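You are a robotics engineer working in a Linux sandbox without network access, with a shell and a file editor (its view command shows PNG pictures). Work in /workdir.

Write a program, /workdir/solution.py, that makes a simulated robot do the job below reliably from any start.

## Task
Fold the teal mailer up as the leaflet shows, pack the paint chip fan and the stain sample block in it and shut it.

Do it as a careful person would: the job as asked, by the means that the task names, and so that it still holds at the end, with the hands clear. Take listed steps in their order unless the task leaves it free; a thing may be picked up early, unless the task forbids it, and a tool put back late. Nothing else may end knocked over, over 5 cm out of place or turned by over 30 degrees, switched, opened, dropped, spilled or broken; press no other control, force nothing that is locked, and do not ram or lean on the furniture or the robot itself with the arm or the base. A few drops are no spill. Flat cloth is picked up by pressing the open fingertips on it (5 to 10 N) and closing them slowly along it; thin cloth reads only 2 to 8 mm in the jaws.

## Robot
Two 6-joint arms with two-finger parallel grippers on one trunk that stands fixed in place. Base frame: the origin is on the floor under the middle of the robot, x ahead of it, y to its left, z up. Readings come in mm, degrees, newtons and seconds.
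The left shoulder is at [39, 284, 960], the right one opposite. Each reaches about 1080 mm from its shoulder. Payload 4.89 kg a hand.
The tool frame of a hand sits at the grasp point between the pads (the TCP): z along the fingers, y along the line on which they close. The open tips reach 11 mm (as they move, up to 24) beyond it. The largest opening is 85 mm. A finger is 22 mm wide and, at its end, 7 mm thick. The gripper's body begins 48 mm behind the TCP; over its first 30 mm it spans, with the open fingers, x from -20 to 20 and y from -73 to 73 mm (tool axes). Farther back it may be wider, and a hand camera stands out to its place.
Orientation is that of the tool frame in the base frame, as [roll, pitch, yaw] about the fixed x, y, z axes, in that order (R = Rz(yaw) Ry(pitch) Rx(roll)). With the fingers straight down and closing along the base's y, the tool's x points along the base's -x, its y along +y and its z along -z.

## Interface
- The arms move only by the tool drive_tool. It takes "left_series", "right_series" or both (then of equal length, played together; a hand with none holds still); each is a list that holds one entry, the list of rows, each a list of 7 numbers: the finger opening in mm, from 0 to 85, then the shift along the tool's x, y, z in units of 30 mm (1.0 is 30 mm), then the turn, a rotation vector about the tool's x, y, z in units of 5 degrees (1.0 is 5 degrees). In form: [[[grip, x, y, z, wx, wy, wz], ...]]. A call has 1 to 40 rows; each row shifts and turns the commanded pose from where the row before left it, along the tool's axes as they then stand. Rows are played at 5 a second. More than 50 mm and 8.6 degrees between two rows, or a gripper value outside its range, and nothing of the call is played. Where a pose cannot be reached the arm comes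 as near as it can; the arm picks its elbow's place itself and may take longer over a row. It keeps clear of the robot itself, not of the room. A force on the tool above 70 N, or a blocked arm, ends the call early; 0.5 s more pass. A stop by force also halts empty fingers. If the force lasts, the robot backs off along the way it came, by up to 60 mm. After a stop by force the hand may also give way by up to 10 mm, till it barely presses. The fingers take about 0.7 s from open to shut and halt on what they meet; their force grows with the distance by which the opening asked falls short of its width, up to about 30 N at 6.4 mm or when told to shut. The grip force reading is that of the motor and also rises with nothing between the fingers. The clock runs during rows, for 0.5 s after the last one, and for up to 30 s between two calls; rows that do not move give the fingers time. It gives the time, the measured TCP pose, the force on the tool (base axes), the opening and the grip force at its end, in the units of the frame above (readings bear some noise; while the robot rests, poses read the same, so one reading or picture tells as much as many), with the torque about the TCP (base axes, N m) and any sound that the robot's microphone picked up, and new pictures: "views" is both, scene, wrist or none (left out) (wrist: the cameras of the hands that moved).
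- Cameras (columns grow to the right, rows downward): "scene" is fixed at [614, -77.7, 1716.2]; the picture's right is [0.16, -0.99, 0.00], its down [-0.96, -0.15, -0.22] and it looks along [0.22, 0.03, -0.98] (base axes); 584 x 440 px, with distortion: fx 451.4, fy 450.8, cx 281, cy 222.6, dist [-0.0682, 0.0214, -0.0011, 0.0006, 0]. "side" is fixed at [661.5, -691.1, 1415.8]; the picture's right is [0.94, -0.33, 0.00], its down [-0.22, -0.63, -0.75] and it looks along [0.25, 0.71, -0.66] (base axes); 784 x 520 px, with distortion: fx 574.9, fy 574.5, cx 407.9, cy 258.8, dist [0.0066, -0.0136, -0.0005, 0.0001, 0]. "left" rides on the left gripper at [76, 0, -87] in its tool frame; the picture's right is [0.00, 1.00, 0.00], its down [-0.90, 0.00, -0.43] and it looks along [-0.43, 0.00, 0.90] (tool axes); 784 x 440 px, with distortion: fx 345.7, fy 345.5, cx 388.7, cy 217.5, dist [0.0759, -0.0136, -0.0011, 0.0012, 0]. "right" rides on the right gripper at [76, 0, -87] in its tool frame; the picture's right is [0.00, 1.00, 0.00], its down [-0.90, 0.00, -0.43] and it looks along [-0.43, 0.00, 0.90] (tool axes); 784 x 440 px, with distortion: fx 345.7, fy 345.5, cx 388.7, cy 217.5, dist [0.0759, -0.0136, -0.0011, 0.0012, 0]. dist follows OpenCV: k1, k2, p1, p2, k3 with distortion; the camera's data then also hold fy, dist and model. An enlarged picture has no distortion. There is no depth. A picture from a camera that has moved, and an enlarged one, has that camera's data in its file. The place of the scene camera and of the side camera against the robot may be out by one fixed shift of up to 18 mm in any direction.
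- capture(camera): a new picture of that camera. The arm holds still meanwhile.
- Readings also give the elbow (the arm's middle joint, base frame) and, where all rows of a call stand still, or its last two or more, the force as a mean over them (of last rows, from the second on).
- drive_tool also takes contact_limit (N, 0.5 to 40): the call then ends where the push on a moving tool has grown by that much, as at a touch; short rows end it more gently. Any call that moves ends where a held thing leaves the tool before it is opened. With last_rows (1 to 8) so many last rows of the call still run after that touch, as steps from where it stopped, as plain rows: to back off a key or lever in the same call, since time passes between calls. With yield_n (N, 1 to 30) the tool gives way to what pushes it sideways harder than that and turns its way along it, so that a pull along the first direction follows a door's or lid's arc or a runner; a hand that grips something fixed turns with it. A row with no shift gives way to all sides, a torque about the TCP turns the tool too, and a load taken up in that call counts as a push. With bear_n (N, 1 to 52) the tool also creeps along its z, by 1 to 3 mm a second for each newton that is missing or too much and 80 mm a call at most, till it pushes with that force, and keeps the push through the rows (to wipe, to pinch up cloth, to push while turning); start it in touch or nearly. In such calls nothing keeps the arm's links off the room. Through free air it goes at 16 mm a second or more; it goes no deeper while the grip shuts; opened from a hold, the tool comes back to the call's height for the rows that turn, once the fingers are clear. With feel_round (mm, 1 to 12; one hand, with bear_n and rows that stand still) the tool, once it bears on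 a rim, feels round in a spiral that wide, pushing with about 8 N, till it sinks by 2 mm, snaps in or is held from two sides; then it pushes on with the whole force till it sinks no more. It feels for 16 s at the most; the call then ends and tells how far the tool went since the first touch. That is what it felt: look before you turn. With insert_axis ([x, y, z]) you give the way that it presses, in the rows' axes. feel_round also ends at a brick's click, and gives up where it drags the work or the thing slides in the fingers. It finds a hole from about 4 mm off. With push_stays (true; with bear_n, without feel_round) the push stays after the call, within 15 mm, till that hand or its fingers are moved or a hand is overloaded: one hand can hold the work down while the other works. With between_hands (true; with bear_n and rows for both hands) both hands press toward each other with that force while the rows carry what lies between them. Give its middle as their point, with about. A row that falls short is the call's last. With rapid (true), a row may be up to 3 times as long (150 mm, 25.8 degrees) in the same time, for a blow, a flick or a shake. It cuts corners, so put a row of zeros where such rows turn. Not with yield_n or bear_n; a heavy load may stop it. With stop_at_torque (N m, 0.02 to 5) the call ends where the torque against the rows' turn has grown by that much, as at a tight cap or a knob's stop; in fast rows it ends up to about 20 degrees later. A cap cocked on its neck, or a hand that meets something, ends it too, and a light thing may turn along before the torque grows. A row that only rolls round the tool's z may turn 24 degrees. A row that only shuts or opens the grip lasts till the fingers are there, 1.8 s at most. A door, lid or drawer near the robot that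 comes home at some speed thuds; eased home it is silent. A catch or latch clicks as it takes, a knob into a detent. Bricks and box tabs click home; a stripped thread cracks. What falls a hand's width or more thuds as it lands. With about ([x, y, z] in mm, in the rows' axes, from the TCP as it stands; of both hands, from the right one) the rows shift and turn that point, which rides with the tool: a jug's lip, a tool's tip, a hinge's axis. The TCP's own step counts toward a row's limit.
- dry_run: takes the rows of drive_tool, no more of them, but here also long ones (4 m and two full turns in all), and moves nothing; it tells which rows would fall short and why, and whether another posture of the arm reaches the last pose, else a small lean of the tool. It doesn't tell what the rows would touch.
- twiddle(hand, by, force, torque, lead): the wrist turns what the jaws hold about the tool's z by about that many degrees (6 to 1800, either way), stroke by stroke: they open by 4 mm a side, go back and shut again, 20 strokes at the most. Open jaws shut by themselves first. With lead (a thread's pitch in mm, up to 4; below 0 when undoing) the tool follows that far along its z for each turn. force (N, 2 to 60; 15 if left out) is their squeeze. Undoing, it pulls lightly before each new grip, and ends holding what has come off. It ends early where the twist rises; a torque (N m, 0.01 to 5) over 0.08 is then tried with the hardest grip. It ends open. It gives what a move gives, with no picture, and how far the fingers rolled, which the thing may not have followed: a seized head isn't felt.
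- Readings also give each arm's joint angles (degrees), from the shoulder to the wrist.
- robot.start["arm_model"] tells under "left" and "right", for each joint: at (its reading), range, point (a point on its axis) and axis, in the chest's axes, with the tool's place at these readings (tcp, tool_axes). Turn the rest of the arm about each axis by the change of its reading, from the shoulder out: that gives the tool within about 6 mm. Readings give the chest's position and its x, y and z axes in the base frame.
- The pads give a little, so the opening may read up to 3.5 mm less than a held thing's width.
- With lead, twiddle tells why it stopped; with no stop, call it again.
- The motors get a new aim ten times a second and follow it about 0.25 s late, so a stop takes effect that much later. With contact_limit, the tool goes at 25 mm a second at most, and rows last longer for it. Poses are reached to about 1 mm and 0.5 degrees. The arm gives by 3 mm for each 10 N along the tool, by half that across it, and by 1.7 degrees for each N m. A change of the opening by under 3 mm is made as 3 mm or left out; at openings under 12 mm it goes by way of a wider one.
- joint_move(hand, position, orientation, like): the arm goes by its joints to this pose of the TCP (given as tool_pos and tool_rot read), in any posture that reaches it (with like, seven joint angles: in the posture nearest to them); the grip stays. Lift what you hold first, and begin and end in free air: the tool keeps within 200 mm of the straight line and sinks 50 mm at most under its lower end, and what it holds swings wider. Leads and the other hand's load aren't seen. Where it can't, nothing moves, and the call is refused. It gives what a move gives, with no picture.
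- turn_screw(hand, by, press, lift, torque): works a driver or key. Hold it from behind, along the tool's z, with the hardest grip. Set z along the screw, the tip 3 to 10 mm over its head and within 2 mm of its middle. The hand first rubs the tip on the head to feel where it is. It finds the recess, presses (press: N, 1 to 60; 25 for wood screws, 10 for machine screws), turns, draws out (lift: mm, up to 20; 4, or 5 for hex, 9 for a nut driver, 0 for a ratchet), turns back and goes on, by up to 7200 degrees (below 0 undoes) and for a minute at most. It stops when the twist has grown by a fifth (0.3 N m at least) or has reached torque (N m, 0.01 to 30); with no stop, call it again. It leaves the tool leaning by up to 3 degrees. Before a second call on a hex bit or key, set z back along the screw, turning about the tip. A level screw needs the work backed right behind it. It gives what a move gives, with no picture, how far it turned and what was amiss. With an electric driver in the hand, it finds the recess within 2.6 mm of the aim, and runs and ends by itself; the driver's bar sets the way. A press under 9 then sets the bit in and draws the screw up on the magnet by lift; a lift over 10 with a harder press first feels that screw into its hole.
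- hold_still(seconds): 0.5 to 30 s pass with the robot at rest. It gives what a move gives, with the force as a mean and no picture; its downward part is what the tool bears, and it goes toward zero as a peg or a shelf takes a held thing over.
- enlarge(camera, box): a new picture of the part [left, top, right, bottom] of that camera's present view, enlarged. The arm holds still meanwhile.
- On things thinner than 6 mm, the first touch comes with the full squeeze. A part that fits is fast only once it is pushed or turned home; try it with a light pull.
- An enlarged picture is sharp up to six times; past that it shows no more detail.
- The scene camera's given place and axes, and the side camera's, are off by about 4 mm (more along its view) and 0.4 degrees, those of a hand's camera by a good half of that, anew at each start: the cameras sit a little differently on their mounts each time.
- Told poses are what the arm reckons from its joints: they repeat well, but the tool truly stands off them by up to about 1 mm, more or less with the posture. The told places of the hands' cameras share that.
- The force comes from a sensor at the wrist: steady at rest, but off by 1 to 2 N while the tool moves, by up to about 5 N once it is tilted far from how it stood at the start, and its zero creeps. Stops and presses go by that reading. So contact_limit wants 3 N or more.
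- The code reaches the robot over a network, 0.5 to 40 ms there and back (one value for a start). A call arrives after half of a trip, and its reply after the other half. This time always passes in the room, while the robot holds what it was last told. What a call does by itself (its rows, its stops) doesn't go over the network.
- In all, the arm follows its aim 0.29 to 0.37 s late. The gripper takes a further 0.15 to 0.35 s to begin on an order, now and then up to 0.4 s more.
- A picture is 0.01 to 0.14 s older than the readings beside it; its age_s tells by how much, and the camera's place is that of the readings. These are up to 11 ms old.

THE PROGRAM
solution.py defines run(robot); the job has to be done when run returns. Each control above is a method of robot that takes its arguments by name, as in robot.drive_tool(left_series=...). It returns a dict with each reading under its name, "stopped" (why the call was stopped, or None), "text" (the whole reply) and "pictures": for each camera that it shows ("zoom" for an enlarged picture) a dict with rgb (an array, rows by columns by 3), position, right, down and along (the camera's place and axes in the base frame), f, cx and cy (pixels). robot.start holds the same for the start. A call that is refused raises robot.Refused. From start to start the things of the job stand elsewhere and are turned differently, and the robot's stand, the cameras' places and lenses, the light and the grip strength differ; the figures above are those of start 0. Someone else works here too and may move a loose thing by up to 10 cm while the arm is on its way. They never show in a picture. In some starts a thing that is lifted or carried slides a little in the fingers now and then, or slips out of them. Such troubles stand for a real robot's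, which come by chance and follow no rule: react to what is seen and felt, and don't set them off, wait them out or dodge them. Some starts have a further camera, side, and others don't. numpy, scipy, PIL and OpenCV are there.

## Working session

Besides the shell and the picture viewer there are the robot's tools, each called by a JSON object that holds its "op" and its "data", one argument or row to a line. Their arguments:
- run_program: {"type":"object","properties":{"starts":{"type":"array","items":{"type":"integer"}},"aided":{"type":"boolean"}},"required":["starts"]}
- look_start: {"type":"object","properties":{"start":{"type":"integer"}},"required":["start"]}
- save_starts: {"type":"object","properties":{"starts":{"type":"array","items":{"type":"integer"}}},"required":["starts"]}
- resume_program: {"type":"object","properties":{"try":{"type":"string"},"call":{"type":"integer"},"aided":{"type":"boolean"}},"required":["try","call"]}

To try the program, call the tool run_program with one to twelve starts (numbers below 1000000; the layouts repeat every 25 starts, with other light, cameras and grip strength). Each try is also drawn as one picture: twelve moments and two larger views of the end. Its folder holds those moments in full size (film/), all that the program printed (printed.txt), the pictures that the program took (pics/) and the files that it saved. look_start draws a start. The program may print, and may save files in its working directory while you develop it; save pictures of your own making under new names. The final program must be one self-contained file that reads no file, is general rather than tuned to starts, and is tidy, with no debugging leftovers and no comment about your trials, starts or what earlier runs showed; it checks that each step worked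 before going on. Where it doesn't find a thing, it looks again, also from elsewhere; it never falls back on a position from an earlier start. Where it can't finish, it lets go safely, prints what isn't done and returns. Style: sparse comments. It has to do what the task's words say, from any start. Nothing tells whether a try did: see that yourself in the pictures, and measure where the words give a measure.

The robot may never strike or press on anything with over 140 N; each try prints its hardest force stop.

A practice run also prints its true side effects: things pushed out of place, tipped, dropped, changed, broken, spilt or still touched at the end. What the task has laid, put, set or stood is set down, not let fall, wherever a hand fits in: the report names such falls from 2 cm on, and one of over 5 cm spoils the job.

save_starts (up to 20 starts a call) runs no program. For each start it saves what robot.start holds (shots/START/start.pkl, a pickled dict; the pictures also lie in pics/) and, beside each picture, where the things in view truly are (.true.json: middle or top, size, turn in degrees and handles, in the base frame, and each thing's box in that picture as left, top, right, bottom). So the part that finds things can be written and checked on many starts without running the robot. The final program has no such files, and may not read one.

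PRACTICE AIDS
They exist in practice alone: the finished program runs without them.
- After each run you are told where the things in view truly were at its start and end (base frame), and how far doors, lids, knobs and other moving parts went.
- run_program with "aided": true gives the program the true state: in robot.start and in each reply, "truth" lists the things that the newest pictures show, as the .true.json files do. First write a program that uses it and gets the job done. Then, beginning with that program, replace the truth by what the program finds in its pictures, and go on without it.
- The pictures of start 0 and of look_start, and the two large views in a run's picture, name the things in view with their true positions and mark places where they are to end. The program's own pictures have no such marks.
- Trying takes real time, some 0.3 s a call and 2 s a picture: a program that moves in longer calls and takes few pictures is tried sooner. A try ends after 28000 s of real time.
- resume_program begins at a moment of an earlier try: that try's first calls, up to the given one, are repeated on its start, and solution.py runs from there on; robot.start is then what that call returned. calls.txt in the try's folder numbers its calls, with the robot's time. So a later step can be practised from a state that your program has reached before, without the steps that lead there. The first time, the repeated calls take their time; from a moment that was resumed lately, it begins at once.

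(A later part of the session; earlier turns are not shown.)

```bash
cd /workdir; cat dev/core.py dev/poses.py
```

```text
import re
from collections import namedtuple

import cv2
import numpy as np
from scipy.ndimage import binary_fill_holes, distance_transform_edt, map_coordinates
from scipy.spatial.transform import Rotation

X, Y, Z = np.eye(3)
HAND = {1: "right", -1: "left"}
CAMERA = np.array([76, 0, -87])
CARD = 2.8
Pose = namedtuple("Pose", "p R w")
Good = namedtuple("Good", "name length width")
FAN, BLOCK = Good("paint chip fan", 125, 42), Good("stain sample block", 110, 50)
GOOD_HEIGHT = 18


class Trouble(Exception):
    pass


class Slipped(Trouble):
    pass


def unit(v):
    v = np.asarray(v, float)
    return v / np.linalg.norm(v)


def rot(axis, degrees):
    return Rotation.from_rotvec(unit(axis) * np.radians(degrees)).as_matrix()


def span(a, b, step):
    return np.linspace(a, b, int(np.ceil(abs(b - a) / step)) + 1)


# ---------------------------------------------------------------- the mailer
# Mailer frame: x to its right, y towards the lid, z up from the bench; mm.

def make_panels():
    """name: (parent, point on the crease, axis of the fold, outline on the flat blank)"""
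    def both(half):
        return half + [(-x, y) for x, y in half[::-1]]

    panels = {
        "base": (None, None, None, both([(93.4, -51.4), (93.4, 51.4)])),
        "front": ("base", (0, -51.4), -X, both([(90, -114.2), (90, -51.4)])),
        "back": ("base", (0, 51.4), X, both([(90, 51.4), (90, 114.2)])),
        "lid": ("back", (0, 114.2), X, both([(82, 114.2), (82, 213.7)])),
        "tuck": ("lid", (0, 213.7), X,
                 both([(77, 213.7), (77, 248), (75.3, 256.4), (70.6, 263.6), (63.4, 268.3), (55, 270)])),
    }
    ear = [(90, 54.5), (133.5, 54.5), (137, 58), (137, 96), (112, 110.5), (90, 112)]
    sides = {
        "front_ear": ("front", 90, [(x, -y) for x, y in ear]),
        "back_ear": ("back", 90, ear),
        "wing": ("lid", 82, [(82, 117), (92, 118.5), (105, 125), (120, 138.5), (135.5, 159), (135.5, 188), (82, 207)]),
        "outer": ("base", 93.4, [(93.4, -52.7), (156.3, -52.7), (156.3, 52.7), (93.4, 52.7)]),
        "top": ("outer", 156.3, [(156.3, -48.7), (163, -48.7), (163, 48.7), (156.3, 48.7)]),
        "inner": ("top", 163, [(163, -48.5), (223.6, -45.7), (223.6, 45.7), (163, 48.5)]),
    }
    for s in (1, -1):
        for name, (parent, x, outline) in sides.items():
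            parent = (parent, s) if parent in sides else parent
            panels[name, s] = (parent, (s * x, 0), -s * Y, [(s * x, y) for x, y in outline])
    return {k: (*v[:3], np.array(v[3], float)) for k, v in panels.items()}


PANELS = make_panels()


def rim(outline, spacing):
    """Points along an outline and the directions of its edges there."""
    points, directions = [], []
    for a, b in zip(outline, np.roll(outline, -1, 0)):
        count = int(np.linalg.norm(b - a) / spacing) + 1
        points += [[*(a + (b - a) * (k + 0.5) / count), 0] for k in range(count)]
        directions += [[*unit(b - a), 0]] * count
    return np.array(points), np.array(directions)


RIMS = {name: rim(panel[3], 7) for name, panel in PANELS.items()}


def panel_frames(angles):
    """Rotation and shift that carry each panel from the flat blank to its folded place."""
    frames = {}
    for name, (parent, point, axis, _) in PANELS.items():
        if parent is None:
            frames[name] = np.eye(3), np.zeros(3)
            continue
        R, t = frames[parent]
        turn = cv2.Rodrigues(axis * np.radians(angles.get(name, 0.0)))[0]
        hinge = np.array([*point, CARD / 2])
        frames[name] = R @ turn, t + R @ (hinge - turn @ hinge)
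    return frames


def inside(outline, points):
    edge = np.roll(outline, -1, 0) - outline
    d = points[:, None, :2] - outline
    side = edge[:, 0] * d[..., 1] - edge[:, 1] * d[..., 0]
    return (side >= 0).all(1) | (side <= 0).all(1)


# ---------------------------------------------------------------- hand poses

def reach(width):
    """How far the fingertips stand beyond the TCP at this opening."""
    return 24.1 + 0.97 * (np.sqrt(57.15 ** 2 - (width / 2 - 5.6) ** 2) - 56.88)


def aim(wrist, camera=-Y):
    """Tool axes with the wrist in the one direction from the tips and the camera towards the other."""
    z = -unit(wrist)
    x = unit(camera - z * (z @ camera))
    return np.stack([x, np.cross(z, x), z], 1)


def lean(right=0.0, back=0.0):
    return unit([np.tan(np.radians(right)), np.tan(np.radians(back)), 1])


HOME = aim(Z, -X)


def bearing(R):
    """The tool's lean from upright, as a rotation vector, and its twist from HOME."""
    axis = np.cross(-Z, R[:, 2])
    swing = axis / np.sinc(np.arccos(np.clip(-R[2, 2], -1, 1)) / np.pi)
    camera = Rotation.from_rotvec(-swing).apply(R[:, 0])
    return np.array([*swing, np.arctan2(-camera[1], -camera[0])])


def between(a, b, share):
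    """A pose on the way from a to b that never winds the wrist past its limit."""
    *swing, twist = (1 - share) * bearing(a.R) + share * bearing(b.R)
    R = Rotation.from_rotvec(swing).as_matrix() @ rot(Z, np.degrees(twist)) @ HOME
    return Pose(a.p + share * (b.p - a.p), R, a.w + share * (b.w - a.w))


def to_arm(s, point):
    """The level way from a point to the axis about which this arm swings."""
    return np.array([60 - point[0], -420 * s - point[1], 0])


def reaching(s, point):
    """The direction of the wrist: upright, or leaning home where that is out of reach."""
    way = to_arm(s, point)
    return Z + unit(way) * np.tan(np.radians(np.clip((np.linalg.norm(way) - 890) / 4, 0, 28)))


def tips_at(point, R, width=0.0):
    return Pose(np.asarray(point, float) - R[:, 2] * reach(width), R, width)


def finger_points(width):
    """Points on the edges of both fingers, in tool axes from the middle between the tips."""
    pad = [(x, y, -z) for x in (-11, 11) for y in (0, 6.5) for z in range(0, 38, 2)]
    back = [(x, 12.5, -z) for x in (-7, 7) for z in range(7, 42, 2)]
    end = [(x, y, 0) for x in range(-11, 12, 2) for y in (0, 3, 6.5)]
    one = np.array(pad + back + end) + [0, width / 2, 0]
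    return np.vstack([one, one * [1, -1, 1]])


def standing(x, y, z, R, width=0.0):
    """Fingers whose lowest point is at height z."""
    return tips_at([x, y, z - (finger_points(width) @ R[2]).min()], R, width)


def against(panel, at, angles, R, gap=0.0):
    """Shut fingers touching the outer face of a panel near the place `at` of the flat blank."""
    F, t = panel_frames(angles)[panel]
    points = finger_points(0) @ R.T @ F + [*at, 0]
    depth = points[inside(PANELS[panel][3], points), 2].max()
    return tips_at(F @ [*at, -depth - gap] + t, R)


def astride(panel, at, angles, wrist, camera, width):
    """Jaws on both faces of a panel; the directions are those of the flat blank."""
    F, t = panel_frames(angles)[panel]
    return Pose(F @ ([*at, CARD / 2] + unit(wrist) * reach(CARD)) + t, F @ aim(wrist, camera), width)


def shifted(pose, by, width=None):
    return Pose(pose.p + np.asarray(by, float), pose.R, pose.w if width is None else width)


def drawn_back(pose, by, width=None):
    return shifted(pose, -pose.R[:, 2] * by, width)


class Place:
    """A level frame on the bench."""

    def __init__(self, origin, yaw):
        self.origin, self.yaw, self.R = np.array(origin, float), float(yaw), rot(Z, yaw)

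    def point(self, p):
        return self.origin + np.asarray(p, float) @ self.R.T

    def local(self, p):
        return (np.asarray(p, float) - self.origin) @ self.R

    def pose(self, pose):
        return Pose(self.point(pose.p), self.R @ pose.R, pose.w)

    @property
    def hand(self):
        return 1 if self.origin[1] < 0 else -1

    def turn_to(self, other):
        return (other.yaw - self.yaw + 180) % 360 - 180

    def way_to(self, other, steps=12):
        return [Place(self.origin + f * (other.origin - self.origin), self.yaw + f * self.turn_to(other))
                for f in np.linspace(0, 1, steps + 1)]

    def near(self, other, shift, turn):
        return np.linalg.norm((other.origin - self.origin)[:2]) < shift and abs(self.turn_to(other)) < turn


# ---------------------------------------------------------------- the arms

class Arms:
    def __init__(self, robot):
        self.robot, self.reply, self.sounds = robot, robot.start, ""
        self.goal = {s: self.measured(s) for s in HAND}

    def read(self, s, name):
        return np.array(self.reply[f"{HAND[s]}_{name}"], float)

    def measured(self, s):
        R = Rotation.from_euler("xyz", self.read(s, "tool_rot"), degrees=True).as_matrix()
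        return Pose(self.read(s, "tool_pos"), R, float(np.clip(self.read(s, "width"), 0, 85)))

    def force(self, s):
        return self.read(s, "mean force" if f"{HAND[s]}_mean force" in self.reply else "ft_force")

    def rows(self, paths, step, turn):
        rows, poses = {s: [] for s in paths}, {s: [self.goal[s]] for s in paths}
        for i in range(max(map(len, paths.values()))):
            legs = {}
            for s, path in paths.items():
                a, b = poses[s][-1], path[min(i, len(path) - 1)]
                legs[s] = a, b, Rotation.from_matrix(a.R.T @ b.R).as_rotvec(degrees=True)
            n = max(int(max(np.linalg.norm(b.p - a.p) / step, np.linalg.norm(v) / turn) - 1e-6) + 1
                    for a, b, v in legs.values())
            for s, (a, b, v) in legs.items():
                shift, dR = (b.p - a.p) / n, Rotation.from_rotvec(v / n, degrees=True).as_matrix()
                for k in range(1, n + 1):
                    last = poses[s][-1]
                    width = b.w if abs(b.w - a.w) < 1e-6 or k == n else a.w + (b.w - a.w) * k / n
                    rows[s].append([float(x) for x in (width, *(last.R.T @ shift / 30), *(v / n / 5))])
                    poses[s].append(Pose(last.p + shift, last.R @ dR, width))
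        return rows, poses

    def move(self, paths, step=40.0, turn=8.0, laden=False, **options):
        """Drive one or both hands through their poses; tells whether a touch ended the move."""
        while len(next(iter(paths.values()))):
            rows, poses = self.rows(paths, step, turn)
            self.reply = self.robot.drive_tool(**{f"{HAND[s]}_series": [rows[s][:40]] for s in paths}, **options)
            self.sounds += "".join(line for line in self.reply["text"].splitlines() if line.startswith("heard"))
            stopped = self.reply["stopped"]
            for s in paths:
                self.goal[s] = poses[s][:41][-1]
                if stopped or "bear_n" in options:
                    self.sync(s)
            if stopped and "as much as was asked" in stopped:
                return True
            if stopped and (laden or "left the tool" not in stopped):
                raise (Slipped if "left the tool" in stopped else Trouble)(stopped)
            row = re.search(r"row (\d+)", stopped or "")
            paths = {s: poses[s][min(int(row[1]), len(rows[s])) if row else 41:] for s in paths}
        return False

    def heard(self, sound):
        """Whether this sound came since the last asking."""
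        sounds, self.sounds = self.sounds, ""
        return sound in sounds

    def sync(self, *hands):
        """In free air the commanded pose is the measured one."""
        for s in hands:
            self.goal[s] = self.measured(s)._replace(w=self.goal[s].w)

    def settle(self, s, rows=2, **options):
        return self.move({s: [self.goal[s]] * rows}, **options)


# ---------------------------------------------------------------- grips and pushes, in the mailer frame

def in_corner(corner, R, gap):
    """Shut fingers on the bench in the nook between an ear and a side wall."""
    points = finger_points(0) @ R.T
    floor = points[:, 2].min()
    low = points[points[:, 2] < floor + 2.3, :2] * corner
    x, y = (np.array([137, 52.7]) + gap - low.min(0)) * corner
    return tips_at([x, y, -floor], R)


def on_base(x, y, right, back, camera=-Y):
    return standing(x, y, CARD, aim(lean(right, back), camera))


def on_wing(s, back, lid, wing, width):
    angles = {"back": back, "lid": lid, ("wing", s): wing}
    return astride(("wing", s), (s * 89, 131), angles, rot(Z, 30 * s) @ X * s, -Y, width)


def under_front(s, fold, gap=0.0):
    """A shut finger on the outside of the front wall, near its overhanging end."""
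    tilt = np.radians(np.interp(fold, [0, 45, 130], [63, 64, 50]))
    R = aim(Z * np.cos(tilt) + rot(Z, s * 38) @ -Y * np.sin(tilt), Z)
    return against("front", (s * 74, -103), {"front": fold}, R, gap)


def on_front(x, fold, camera, width):
    return astride("front", (x, -84), {"front": fold}, -Y, camera, width)


def on_back_end(s, fold, width):
    return astride("back", (s * 76, 77), {"back": fold}, rot(Z, 30 * s) @ X * s, Y, width)


def at_ear(wall, s, fold, bend, gap=0.0):
    out = 1 if wall == "back" else -1
    if wall == "back":
        R = aim(lean(s * np.interp(bend, [120, 170], [52, 56]), np.interp(bend, [-10, 30, 120, 170], [15, 0, -8, -24])))
    else:
        R = aim(lean(s * 42, np.interp(bend, [-30, 0, 90, 170], [-24, -14, -4, 14])))
    return against((wall + "_ear", s), (s * 123, out * 70), {wall: fold, (wall + "_ear", s): bend}, R, gap)


def side_angles(s, total):
    return {("outer", s): min(total, 90), ("top", s): np.clip(total - 90, 0, 90), ("inner", s): max(total - 180, 0)}


def under_side(s, fold, gap=0.0):
    """A shut finger on the outside of the outer wall, from below the overhang until it stands."""
    tilt = np.radians(np.interp(fold, [0, 45, 90], [61, 61, 50]))
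    swing = np.interp(fold, [20, 80], [1, 0])
    R = aim(Z * np.cos(tilt) + rot(Z, -s * 70 * swing) @ X * s * np.sin(tilt), -Y - Z * swing)
    return against(("outer", s), (s * 141, -37), side_angles(s, fold), R, gap)


def across_side(s, inner, outer, z):
    """Upright jaws across a side wall, their pads at the two distances from the mailer's middle."""
    return tips_at([s * (inner + outer) / 2, -8, z], aim(Z), outer - inner)


def round_corner(s, inner, turn, low):
    """Open jaws: one fingertip at `inner`, the other at height `low` against the outside of the front corner."""
    way = rot(Z, -turn) @ X
    edge = inner + np.outer(np.linspace(-11, 11, 12), np.cross(Z, way))
    steps = np.arange(0, 85, 0.25)
    swept = edge + steps[:, None, None] * way
    within = ((swept[..., 0] < 94.8) & (swept[..., 1] > -52.8)).any(1)
    across = (way * steps[within].max() + Z * (low - inner[2])) * [s, 1, 1]
    camera = np.cross(way, Z) * [s, 1, 1]
    wrist = Z - unit(across) * unit(across)[2]
    return tips_at(np.multiply(inner, [s, 1, 1]) + across / 2, aim(wrist, camera), np.linalg.norm(across))


BACK_FOLD = [(a, np.interp(a, [60, 146], [0, -52]), np.interp(a, [0, 50], [30, 0])) for a in span(0, 146, 7)]
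BACK_EASE = [(a, np.interp(a, [80, 146], [-25, -52]), 0) for a in span(140, 80, 8)]
ROLL = [((113, 4, 95), 102, 53), ((88, 4, 92), 86, 53), ((68, 2, 84), 66, 53), ((52, 0, 75), 52, 52),
        ((44, 2, 62), 50, 48), ((44, 2, 46), 50, 42), ((52, -10, 34), 50, 32), ((60, -22, 25), 50, 25)]


def lid_angles(lid, tuck=0.0, **more):
    return {"back": 90, "lid": lid, "tuck": tuck, **more}


def on_tuck(s, x, lid, tuck, width):
    return astride("tuck", (x, 243), lid_angles(lid, tuck), Y, X * s, width)


def at_wing(s, bend, gap=0.0):
    side = rot(Z, -s * np.interp(bend, [0, 90, 170], [0, 25, 55])) @ X * s
    R = aim(Z * np.cos(np.radians(55)) + side * np.sin(np.radians(55)), Z)
    return against(("wing", s), (s * 119, 170), {**lid_angles(0), ("wing", s): bend}, R, gap)


def on_wall_top(s):
    return tips_at([s * 98.5, -22, 65], aim(lean(s * 17, -6), X * s))


def behind_lid(s, lid, gap=0.0):
    R = aim(lean(s * 40, np.interp(lid, [-10, 60], [12, 0])), -Y)
    return against("lid", (s * 25, 192), lid_angles(lid), R, gap)


def over_ridge(s, lid, tuck, width=36):
    """Open jaws with one tip on the lid and one on the tuck flap."""
    behind, bend = np.interp(tuck, [57, 116], [13, 32]), np.radians(tuck)
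    ahead = np.sqrt(width ** 2 - (behind * np.sin(bend)) ** 2) - behind * np.cos(bend)
    frames = panel_frames(lid_angles(lid, tuck))
    a = frames["lid"][0] @ [s * 25, 213.7 - behind, 0] + frames["lid"][1]
    b = frames["tuck"][0] @ [s * 25, 213.7 + ahead, 0] + frames["tuck"][1]
    return tips_at((a + b) / 2, aim(np.cross(X, a - b), X * s), width + 2)


def on_lid(s, lid, width, back):
    """The rear finger of open jaws on the lid, near its front crease."""
    F, t = panel_frames(lid_angles(lid))["lid"]
    middle = F @ [s * 25, 186, 0] + t - rot(X, -back) @ Y * width / 2
    return tips_at(middle, aim(lean(0, back), X * s), width)


def on_good(s, good, place, height):
    """Jaws across a thing that lies in this place, in its own frame."""
    wrist = reaching(s, place.origin) @ place.R
    wrist[1] = np.clip(wrist[1], -0.14, 0.14)
    return standing(0, 0, height, aim(wrist, X), good.width)


def viewpoint(s, target):
    """A hand whose camera sees the target from that hand's side, above the fingers."""
    eye = np.array([min(target[0] - 30, 730), target[1] * 0.7 - s * 320, target[2] + 385])
    R = aim(eye - target - Z * 35, Z) @ rot(Y, 15)
    return Pose(eye - R @ CAMERA, R, 85.0)


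def overview(x, y, bench):
    """A hand whose camera sees the stretch of bench that begins at x, round y."""
    R = aim(lean(-12), -X)
    return Pose([x - 30, y, bench + 470] - R @ CAMERA, R, 85.0)
```

```bash
cd /workdir; cat dev/job.py
```

```text
# ---------------------------------------------------------------- the job

class Job:
    def __init__(self, robot):
        self.robot, self.arms, self.step = robot, Arms(robot), "find the mailer"
        self.bench = min(pose.p[2] for pose in self.arms.goal.values()) - 250
        self.edge = self.box = self.near = None
        self.angles, self.seen_angles, self.goods, self.locked = {}, {}, {}, set()
        self.mounts, self.views, self.blank_views, self.blank = {}, [], [], None

    # ------------------------------------------------------------ moving about

    def go(self, paths, **options):
        """Move along poses given in the mailer's frame."""
        return self.arms.move({s: [self.box.pose(p) for p in path] for s, path in paths.items()}, **options)

    def grip(self, s, width):
        self.arms.move({s: [self.arms.goal[s]._replace(w=width)] * 3})
        return self.arms.measured(s).w

    def pinch(self, s, least=1.5, most=5.5):
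        if not least < self.grip(s, 0) < most:
            raise Trouble(f"the {HAND[s]} hand missed its hold")

    def aloft(self, s, pose):
        way = to_arm(s, pose.p - pose.R[:, 2] * 260)
        return shifted(pose, Z * max(self.bench + 275 - pose.p[2], 0) + unit(way) * max(np.linalg.norm(way) - 850, 0))

    def fly(self, targets):
        """Up, across and down to poses in the base frame, above all that stands on the bench."""
        paths = {}
        for s, pose in targets.items():
            up, over = self.aloft(s, self.arms.goal[s]), self.aloft(s, pose)
            paths[s] = [between(up, over, share) for share in np.linspace(0, 1, 5)] + [pose] * 4
        self.arms.move(paths, step=48, turn=8.4)
        self.arms.sync(*targets)

    def arrive(self, s, pose):
        self.fly({s: self.box.pose(pose)})

    def park(self, *hands):
        self.fly({s: viewpoint(s, self.box.origin) for s in hands})

    def touch_down(self, s, depth, force=4):
        """Sink until the fingers touch; gives how far they went."""
        start = self.arms.goal[s]
        if not self.arms.move({s: [shifted(start, -Z * depth)]}, step=2, contact_limit=force):
            raise Trouble("found nothing under the fingers")
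        return start.p[2] - self.arms.goal[s].p[2]

    def hold_down(self, s, pose, force=38):
        self.arrive(s, shifted(pose, Z * 9))
        self.touch_down(s, 17)
        held = self.arms.goal[s]
        self.arms.settle(s, 8, bear_n=force, push_stays=True,
                         insert_axis=[float(x) for x in held.R.T @ unit(0.15 * unit(to_arm(s, held.p)) - Z)])

    def let_up(self, s):
        held = shifted(self.arms.goal[s], Z * 26)
        self.arms.move({s: [held, drawn_back(held, 110)]}, step=20)

    def let_go(self):
        """Open what is pinched and draw both hands back the way they point."""
        for s in HAND:
            if self.arms.goal[s].p[2] < self.bench + 240:
                self.arms.sync(s)
                width = self.arms.measured(s).w
                if width > 1.5:
                    self.grip(s, min(width + 22, 85))
                self.arms.move({s: [drawn_back(self.arms.goal[s], 90)]}, step=15)
        self.park(*HAND)

    def attempt(self, step, action, done, tries=3):
        """Repeat an action, with a new look each time, until its result is seen."""
        self.step, failure = step, "it did not stay as it should"
        for _ in range(tries):
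            try:
                action()
            except Trouble as error:
                failure = error
                self.log(f"trouble {error}")
                self.let_go()
            self.look()
            if done():
                return
        raise Trouble(failure)

    def folded(self, least, *panels):
        return all(self.angles.get(panel, 0) > least for panel in panels)

    # ------------------------------------------------------------ looking

    def view(self, camera):
        return View(camera, self.robot.capture(camera=camera)["pictures"][camera], self.mounts.get(camera, np.zeros(6)))

    def view_from(self, poses):
        self.fly(poses)
        self.views = [self.view(HAND[s]) for s in poses]
        return self.views

    def find_mailer(self):
        place = find_blank(self.view("scene"))
        for x, y in ((500, 450), (500, 200), (650, 200)):
            if place is None:
                views = self.view_from({s: overview(x, -s * y, self.bench) for s in HAND}) + [self.view("scene")]
                place = next(filter(None, map(find_blank, views)), None)
        if place is None:
            raise Trouble("it is nowhere to be seen")
        return place

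    def calibrate(self, height, doubt):
        """The flat blank, seen from several sides, tells how the hands' cameras sit on their mounts."""
        start = Place([*self.blank.origin[:2], height], self.blank.yaw)
        self.blank, _, self.mounts = fit(self.blank_views, start, {}, bend=0, lift=doubt, calibrate=True)
        self.bench = self.blank.origin[2]
        for view in self.blank_views:
            view.mount = self.mounts[view.camera]

    def survey(self):
        for _ in range(3):
            place = self.find_mailer()
            self.bench = place.origin[2]
            sides = self.view_from({s: viewpoint(s, place.origin) for s in HAND})
            place = next(filter(None, map(find_blank, sides)), place)
            self.blank = fit(sides, place, {}, bend=0, lift=30)[0]
            self.bench = self.blank.origin[2]
            self.edge = find_edge(sides, self.bench)
            if self.edge is None:
                continue
            self.blank_views = sides + self.view_from({s: overview(self.edge, -s * 260, self.bench) for s in HAND})
            self.calibrate(self.bench, 30)
            if max(view.misfit(self.blank, {}) for view in self.blank_views) < 0.03:
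                self.box, self.edge = self.blank, find_edge(sides, self.bench) or self.edge
                return
        raise Trouble("it could not be measured")

    def measure_mailer(self, views):
        """Its place and folds, starting from how it should be and from how it last was."""
        starts = [(self.box, self.angles), (self.box, self.seen_angles)]
        for widely in (False, True):
            if widely and not self.folded(20, "back"):
                starts = [(place, {}) for place in map(find_blank, views) if place] + starts
            for place, angles in starts:
                place = Place([*place.origin[:2], self.bench], place.yaw)
                place, angles, _ = fit(views, *(search(views, place, angles) if widely else (place, angles)))
                misfit = max(view.misfit(place, angles) for view in views)
                self.log(f"misfit {misfit:.3f}") if misfit > 0.01 else None
                if misfit < 0.03:
                    return place, angles
        return None

    def look(self):
        for aside in (0, -60, 60):
            target = self.box.origin + X * aside
            found = self.measure_mailer(self.view_from({s: viewpoint(s, target) for s in HAND}))
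            if found:
                self.box, self.seen_angles = found
                self.angles = dict(self.seen_angles)
                if np.linalg.norm(self.box.origin - target) < 110:
                    return
        raise Trouble("the mailer could not be made out")

    def locate(self, good):
        """Find a thing on the bench, from further places if need be."""
        for x, y, enough in ((0, 260, 0.38), (-20, 480, 0.34), (110, 300, 0.3), (110, 480, 0.28), (0, 260, 0.25)):
            views = self.view_from({s: overview(self.edge + x, -s * y, self.bench) for s in HAND})
            score, place = find_good(views, good, (self.edge + 5, self.edge + 450), (-680, 680), self.bench)
            self.log(f"locate {good.name} {score:.2f}", good, place)
            if score > enough:
                self.goods[good] = place
                return place
        raise Trouble(f"the {good.name} is nowhere to be seen")

    def look_closely(self, s, good):
        """Measure a thing from the hand above it; tells whether it is there."""
        place = self.goods[good]
        score, found = find_good([self.view(HAND[s])], good, *(place.origin[:2, None] + [-110, 110]), self.bench)
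        self.log(f"closely {good.name} {score:.2f}", good, found)
        if score < (0.22 if np.linalg.norm(found.origin - place.origin) < 15 else 0.4):
            return False
        self.goods[good] = Place(found.origin, found.yaw + 180 * round((place.yaw - found.yaw) / 180))
        return True

    def in_tray(self, good, floor):
        score, place = find_good(self.views, good, *(self.box.origin[:2, None] + [-32, 32]), self.bench + floor)
        self.log(f"in tray {good.name} {score:.2f} {self.box.local(place.origin)}", good, place)
        return score > 0.3 or self.locate(good).near(self.box, 45, 181)

    # ------------------------------------------------------------ making room

    def sideways(self):
        return Place([self.edge + 50, 0, self.bench], 180 * round(self.box.yaw / 180))

    def lid_away(self):
        return Place([self.edge + 16, 0, self.bench], -90)

    def way_sideways(self):
        pulled = Place([min(self.box.origin[0], self.edge + 130), *self.box.origin[1:]], self.box.yaw)
        return self.box.way_to(pulled, 4) + pulled.way_to(self.sideways())

    def room(self, good, place):
        """How far a thing in this place stays from all that the blank will sweep over."""
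        blank = np.vstack([points for points, _ in RIMS.values()])
        tray = blank[blank[:, 1] < 114]
        swept = np.vstack([p.point(blank) for p in self.way_sideways()]
                          + [p.point(tray) for p in self.sideways().way_to(self.lid_away())])
        beyond = np.abs(place.local(swept)[:, :2]) - [good.length / 2, good.width / 2]
        return np.linalg.norm(np.maximum(beyond, 0), axis=1).min()

    def make_room(self, good):
        s, grasp = self.pick(good, 4)
        place = self.goods[good]
        spots = [Place([self.edge + x, -s * y, self.bench], 180) for x in range(130, 291, 40)
                 for y in range(330, int(max(430, abs(place.origin[1]))) + 1, 20)]
        spot = max(spots, key=lambda p: min(self.room(good, p), 45) - np.linalg.norm(p.origin - place.origin) / 100)
        route = [shifted(p.pose(grasp), Z * 14) for p in place.way_to(spot, 4)]
        self.arms.move({s: route + route[-1:] * 2}, step=20, turn=6, laden=True)
        self.arms.move({s: [shifted(spot.pose(grasp), -Z * 3)]}, step=3, contact_limit=4)
        self.grip(s, good.width + 16)
        self.goods[good] = spot

    def hover(self, good):
        """Bring a hand over a thing, following it if it has moved; gives that hand."""
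        for _ in range(5):
            place = self.goods[good] = Place(self.goods[good].origin, (self.goods[good].yaw - 90) % 180 + 90)
            s = place.hand
            self.fly({s: drawn_back(place.pose(on_good(s, good, place, 4)), 125, 85), -s: viewpoint(-s, self.box.origin)})
            if not self.look_closely(s, good):
                self.locate(good)
            elif place.near(self.goods[good], 20, 12):
                return s
        raise Trouble(f"the {good.name} could not be made out from close by")

    def pick(self, good, height):
        """Take a thing by its long sides; gives the hand, and the grasp in the thing's own frame."""
        s = self.hover(good)
        place = self.goods[good]
        grasp = on_good(s, good, place, height)
        ready = place.pose(grasp)._replace(w=good.width + 22)
        self.arms.move({s: [drawn_back(ready, 32)] * 3}, step=25)
        if self.arms.move({s: [ready]}, step=5, contact_limit=6):
            raise Trouble(f"the fingers landed on something beside the {good.name}")
        self.pinch(s, good.width - 4, good.width + 3)
        return s, grasp._replace(w=0)

    def lay_sideways(self):
        """Cage the blank between two fingertips and slide it until one side overhangs the bench's edge."""
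        places = self.way_sideways()
        first, last = places[0], places[-1]
        m = self.near = -1 if last.yaw % 360 == 0 else 1
        way = 1 if first.turn_to(last) >= 0 else -1
        camera = -Y * np.sign(places[10].R[0, 1] or 1)

        def finger(s, place, gap, height):
            corner = np.array([-m * way * s, m * s])
            R = aim(reaching(s, place.point([*(corner * [146, 62]), 0])) @ place.R, camera)
            return shifted(place.pose(in_corner(corner, R, gap)), Z * height)

        self.fly({s: finger(s, first, 10, 9) for s in HAND})
        if max(self.view(camera).misfit(first, {}) for camera in HAND.values()) > 0.05:
            raise Trouble("the blank is not where it was seen")
        floor = {s: 9 - self.touch_down(s, 18) for s in HAND if self.arms.goal[s].p[0] > self.edge + 18}
        self.calibrate(self.bench + min(floor.values()) + 0.4, 0.3)
        level = {s: floor.get(s, min(floor.values())) - 0.8 for s in HAND}
        self.log(f"floor {floor}")
        self.arms.move({s: [finger(s, first, 10, level[s]), finger(s, first, 1.2, level[s])] for s in HAND}, step=4)
        self.arms.move({s: [finger(s, place, 1.2, level[s]) for place in places] for s in HAND}, step=14, turn=5)
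        self.arms.move({s: [finger(s, last, 1.2, level[s]), finger(s, last, 8, 2), finger(s, last, 8, 120)] for s in HAND})
        self.box = last

    # ------------------------------------------------------------ the tray

    def fold_back(self):
        m = self.near
        self.hold_down(-m, on_base(0, -12, 0, -40))
        self.arrive(m, shifted(on_wing(m, 0, 0, 50, 60), [m * 80, 40, 70]))
        self.go({m: [shifted(on_wing(m, 0, 0, 40, 60), [m * 55, 30, 6]), on_wing(m, *BACK_FOLD[0], 60)]}, step=20)
        self.pinch(m)
        self.go({m: [on_wing(m, *angles, 0) for angles in BACK_FOLD]}, step=10, turn=6)
        self.log("back")
        self.go({m: [on_wing(m, *angles, 0) for angles in BACK_EASE]}, step=10, turn=6)
        self.grip(m, 36)
        self.go({m: [drawn_back(on_wing(m, *BACK_EASE[-1], 36), 75)]}, step=20)
        self.let_up(-m)
        self.angles.update(back=62, lid=-20)

    def fold_front(self):
        m = self.near
        self.hold_down(m, on_base(0, 18, 0, 4))
        self.arrive(-m, drawn_back(under_front(m, -8, 3), 45))
        self.go({-m: [under_front(m, fold) for fold in span(-8, 134, 6)]}, step=10, turn=6)
        self.log("front")
        self.go({-m: [under_front(m, fold) for fold in span(125, 60, 12)] + [drawn_back(under_front(m, 55), 50)]}, step=14)
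        self.park(-m)
        self.let_up(m)
        self.angles.update(front=64)

    def turn_lid_away(self):
        s, m = -self.near, self.near
        grasp = on_front(m * 30, 78, X * m, 50)
        self.arrive(s, drawn_back(grasp, 45))
        self.go({s: [grasp]}, step=15)
        self.pinch(s)
        upright = on_front(m * 30, 88, X * m, 0)
        self.arms.move({s: [place.pose(upright) for place in self.box.way_to(self.lid_away())]}, step=15, turn=6, laden=True)
        self.box = self.lid_away()
        self.grip(s, 36)

    def fold_ear(self, wall, s, fold, most):
        start = at_ear(wall, s, fold, -12, 14)
        self.arrive(s, drawn_back(start, 65))
        self.go({s: [start]}, step=25)
        self.go({s: [at_ear(wall, s, np.interp(bend, [-12, 20], [fold, 90]), bend) for bend in span(-12, most, 10)]}, step=9)
        self.log(f"{wall} ear")
        self.go({s: [at_ear(wall, s, 90, bend) for bend in span(most - 15, 55, 20)]
                 + [drawn_back(at_ear(wall, s, 90, 55), 70)]}, step=14)
        self.angles[wall + "_ear", s] = most / 2

    def crease_side(self, s):
        """Turn both ears in and raise the outer wall once, so that it no longer lies flat."""
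        self.hold_down(-s, on_base(-s * 10, 8, -s * 3, -4))
        walls_held = self.folded(70, ("outer", -s))
        for wall in ("front", "back"):
            if not self.folded(45, (wall + "_ear", s)):
                self.fold_ear(wall, s, *((85, 172) if walls_held else (75, 140)))
        self.arrive(s, drawn_back(under_side(s, -6, 3), 50))
        self.go({s: [under_side(s, fold) for fold in span(-6, 92, 6)]}, step=9, turn=5)
        self.log("outer")
        self.go({s: [under_side(s, fold) for fold in span(80, 32, 12)] + [drawn_back(under_side(s, 28), 60)]}, step=15)
        self.park(s)
        self.let_up(-s)
        self.angles["outer", s] = 41

    def take_side(self, s):
        self.arrive(s, across_side(s, 72, 108, 80))
        self.go({s: [across_side(s, 72, 108, 27)]}, step=15)
        self.pinch(s, 7, 12)

    def roll_side(self, s):
        """Roll the side wall over the ears while the other hand keeps the tray and its back wall in place."""
        first, holder = round_corner(s, *ROLL[0]), {}
        if self.folded(70, ("outer", -s)):
            self.take_side(-s)
        else:
            entry = on_back_end(-s, self.angles["back"], 45)
            self.arrive(-s, drawn_back(entry, 90))
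            self.go({-s: [entry]}, step=15)
            self.pinch(-s)
            holder = {-s: [on_back_end(-s, 90, 0)]}
        approach = [shifted(first, [s * x, -32, z]) for x, z in ((135, -38), (95, -34), (40, -10), (3, 0))]
        self.arrive(s, approach[0])
        self.go({s: approach[1:]}, step=10)
        self.log("approached")
        self.go({s: [first], **holder}, step=5, turn=4)
        self.log("first")
        for stage in ROLL[1:]:
            self.go({s: [round_corner(s, *stage)]}, step=6, turn=5)
            self.log(f"stage w{self.arms.measured(s).w:.0f}/{self.arms.goal[s].w:.0f}")
        self.angles.update({**side_angles(s, 270), ("front_ear", s): 90, ("back_ear", s): 90, "front": 86, "back": 88})
        self.lock_side(s)
        self.grip(-s, 32)
        self.arms.move({-s: [drawn_back(self.arms.goal[-s], 80)]}, step=20)

    def lock_side(self, s):
        """Squeeze the double wall at its front corner and press on its top until the tab clicks into the base."""
        shut, wide = (round_corner(s, (x, y, 24.5), 50, 24.5) for x, y in ((76.9, -42.9), (64, -27.5)))
        self.arms.heard("click")
        for _ in range(7):
            self.go({s: [shut._replace(w=0)] * 4}, step=4)
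            self.log(f"squeezed {self.arms.measured(s).w}")
            self.go({s: [wide] * 3}, step=6)
            if self.arms.heard("click"):
                self.locked.add(s)
                break
        clear = shifted(wide, [s * 3, -4, 0])
        self.go({s: [clear, shifted(clear, Z * 70), across_side(s, 89, 89, 90)] + [across_side(s, 89, 89, 73)] * 3}, step=20)
        self.touch_down(s, 15, 15)
        self.log("pressed")
        if self.arms.heard("click"):
            self.locked.add(s)
        self.park(s)

    def relock_side(self, s):
        self.take_side(-s)
        wide = round_corner(s, (56, -18, 24.5), 50, 24.5)
        self.arrive(s, shifted(wide, [s * 4, -5, 60]))
        self.go({s: [shifted(wide, [s * 4, -5, 0])]}, step=15)
        self.lock_side(s)
        self.grip(-s, 32)

    # ------------------------------------------------------------ packing and shutting

    def packing_place(self):
        return Place([np.clip(700, self.edge + 48, self.edge + 100), 0, self.bench], -90)

    def slide_tray(self):
        self.take_side(-1)
        grasp = across_side(-1, 85.3, 94.8, 27)._replace(w=0)
        self.arms.move({-1: [self.packing_place().pose(grasp)]}, step=12, turn=4, laden=True)
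        self.box = self.packing_place()
        self.grip(-1, 32)

    def pack(self, good, floor):
        """Carry a thing in over the side wall, clear of the lid, and set it on what lies at that height."""
        s, grasp = self.pick(good, 2.5)
        start = self.goods[good]
        yaw = self.box.yaw + 180 * round((start.yaw - self.box.yaw) / 180)

        def held(x, z):
            return Place(self.box.point([s * x, 0, z]), yaw).pose(grasp)

        route = [shifted(start.pose(grasp), Z * 25), held(240, 25), held(175, 78)] + [held(0, 78)] * 3
        self.arms.move({s: route}, step=20, turn=6, laden=True)
        self.arms.sync(s)
        lowest = max(floor - 3, 17)
        self.arms.move({s: [held(0, lowest + 16)] * 3}, step=12, laden=True)
        self.arms.move({s: [held(0, lowest)]}, step=2, contact_limit=4)
        self.log("placed")
        self.grip(s, good.width + 5)
        self.arms.move({s: [held(0, 78)._replace(w=good.width + 5)]}, step=12)

    def take_tuck(self, s):
        """Pinch the tuck flap from above and stand the lid upright."""
        upright = on_tuck(s, -s * 20, 0, 0, 70)
        slope = np.radians(self.angles["back"] + self.angles["lid"] - 90)
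        grasp = tips_at([-s * 20, 51.4 - 135 * np.sin(slope), 64 + 129 * np.cos(slope)], aim(lean(0, -12), X * s), 76)
        self.arrive(s, shifted(grasp, Z * 45))
        self.go({s: [grasp, upright]}, step=15)
        self.pinch(s)
        self.angles["lid"] = -4

    def fold_wing(self, s):
        self.take_tuck(-s)
        start = at_wing(s, -12, 14)
        self.arrive(s, drawn_back(start, 65))
        self.go({s: [start]}, step=25)
        self.go({s: [at_wing(s, bend) for bend in span(-12, 172, 10)]}, step=9)
        self.log("wing")
        self.go({s: [at_wing(s, bend) for bend in span(157, 60, 20)] + [drawn_back(at_wing(s, 60), 70)]}, step=14)
        self.park(s)
        self.grip(-s, 50)
        self.angles["wing", s] = 88

    def fold_tuck(self):
        self.hold_down(-1, on_wall_top(-1), 22)
        self.take_tuck(1)
        self.go({1: [on_tuck(1, -20, -50 * share, 115 * share, 0) for share in span(0, 1, 0.08)]}, step=10, turn=6)
        self.log("tuck")
        self.go({1: [on_tuck(1, -20, lid, 65 - lid, 0) for lid in span(-50, 5, 8)]}, step=10, turn=6)
        self.grip(1, 36)
        self.go({1: [drawn_back(on_tuck(1, -20, 5, 60, 36), 70)]}, step=20)
        self.park(1)
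        self.let_up(-1)
        self.angles["tuck"] = 58

    def lower_lid(self):
        """Tip the lid forward, so that the wings go in between the side walls."""
        self.hold_down(-1, on_wall_top(-1), 22)
        start = behind_lid(1, self.angles["lid"] - 8, 10)
        self.arrive(1, drawn_back(start, 90))
        self.go({1: [start]}, step=25)
        self.go({1: [behind_lid(1, lid) for lid in span(self.angles["lid"], 67, 6)]}, step=9)
        self.log("lid")
        self.go({1: [behind_lid(1, lid) for lid in span(60, 20, 10)] + [drawn_back(behind_lid(1, 20), 60)]}, step=15)
        self.park(1)
        self.let_up(-1)
        self.angles["lid"] = 32

    def shut_lid(self):
        """Bend the tuck flap under between the jaws, lead it in behind the front wall and press the lid home."""
        self.hold_down(-1, on_wall_top(-1), 22)
        lid = min(self.angles["lid"], 46)
        self.arrive(1, drawn_back(over_ridge(1, lid, 57), 45))
        self.go({1: [over_ridge(1, *angles) for angles in ((lid, 57), (46, 64), (46, 80), (47, 100), (48, 116))]}, step=6, turn=4)
        self.log("ridge")
        self.go({1: [over_ridge(1, 58, 116), over_ridge(1, 67, 110)]}, step=5, turn=4)
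        self.log("entered")
        self.go({1: [on_lid(1, 67, 70, -20)] + [on_lid(1, lid, 70, -10) for lid in span(70, 82, 4)]
                 + [on_lid(1, 82, 70, 8)] * 3}, step=5, turn=5)
        self.touch_down(1, 20, 8)
        self.log("pressed")
        self.park(1)
        self.let_up(-1)
        self.angles.update(lid=90, tuck=90)

    def do(self):
        self.survey()
        for good in (FAN, BLOCK):
            if self.room(good, self.locate(good)) < 22:
                self.attempt(f"move the {good.name} aside", lambda: self.make_room(good),
                             lambda: self.room(good, self.locate(good)) > 12)
        self.attempt("slide the blank to the edge", self.lay_sideways, lambda: self.box.near(self.sideways(), 8, 3))
        self.attempt("fold the back wall", self.fold_back, lambda: self.folded(45, "back"))
        self.attempt("fold the front wall", self.fold_front, lambda: self.folded(45, "front"))
        self.attempt("turn the mailer", self.turn_lid_away, lambda: self.box.near(self.lid_away(), 9, 4))
        for s, side in HAND.items():
            self.attempt(f"turn the {side} ears in", lambda: self.crease_side(s),
                         lambda: self.folded(45, ("front_ear", s), ("back_ear", s)) and self.folded(25, ("outer", s)))
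            self.attempt(f"roll the {side} wall", lambda: self.roll_side(s),
                         lambda: self.folded(75, ("outer", s), ("inner", s)))
        for s, side in HAND.items():
            if s not in self.locked:
                self.attempt(f"lock the {side} wall", lambda: self.relock_side(s), lambda: s in self.locked)
        self.attempt("slide the tray onto the bench", self.slide_tray, lambda: self.box.near(self.packing_place(), 15, 6))
        for good, floor in ((FAN, CARD), (BLOCK, CARD + GOOD_HEIGHT)):
            self.attempt(f"pack the {good.name}", lambda: self.pack(good, floor), lambda: self.in_tray(good, floor))
        for s, side in HAND.items():
            self.attempt(f"fold the {side} wing", lambda: self.fold_wing(s), lambda: self.folded(78, ("wing", s)))
        self.attempt("fold the tuck flap", self.fold_tuck, lambda: self.folded(42, "tuck"))
        self.attempt("lower the lid", self.lower_lid, lambda: self.folded(20, "lid"))
        self.attempt("shut the lid", self.shut_lid, lambda: self.folded(84, "lid"))
```

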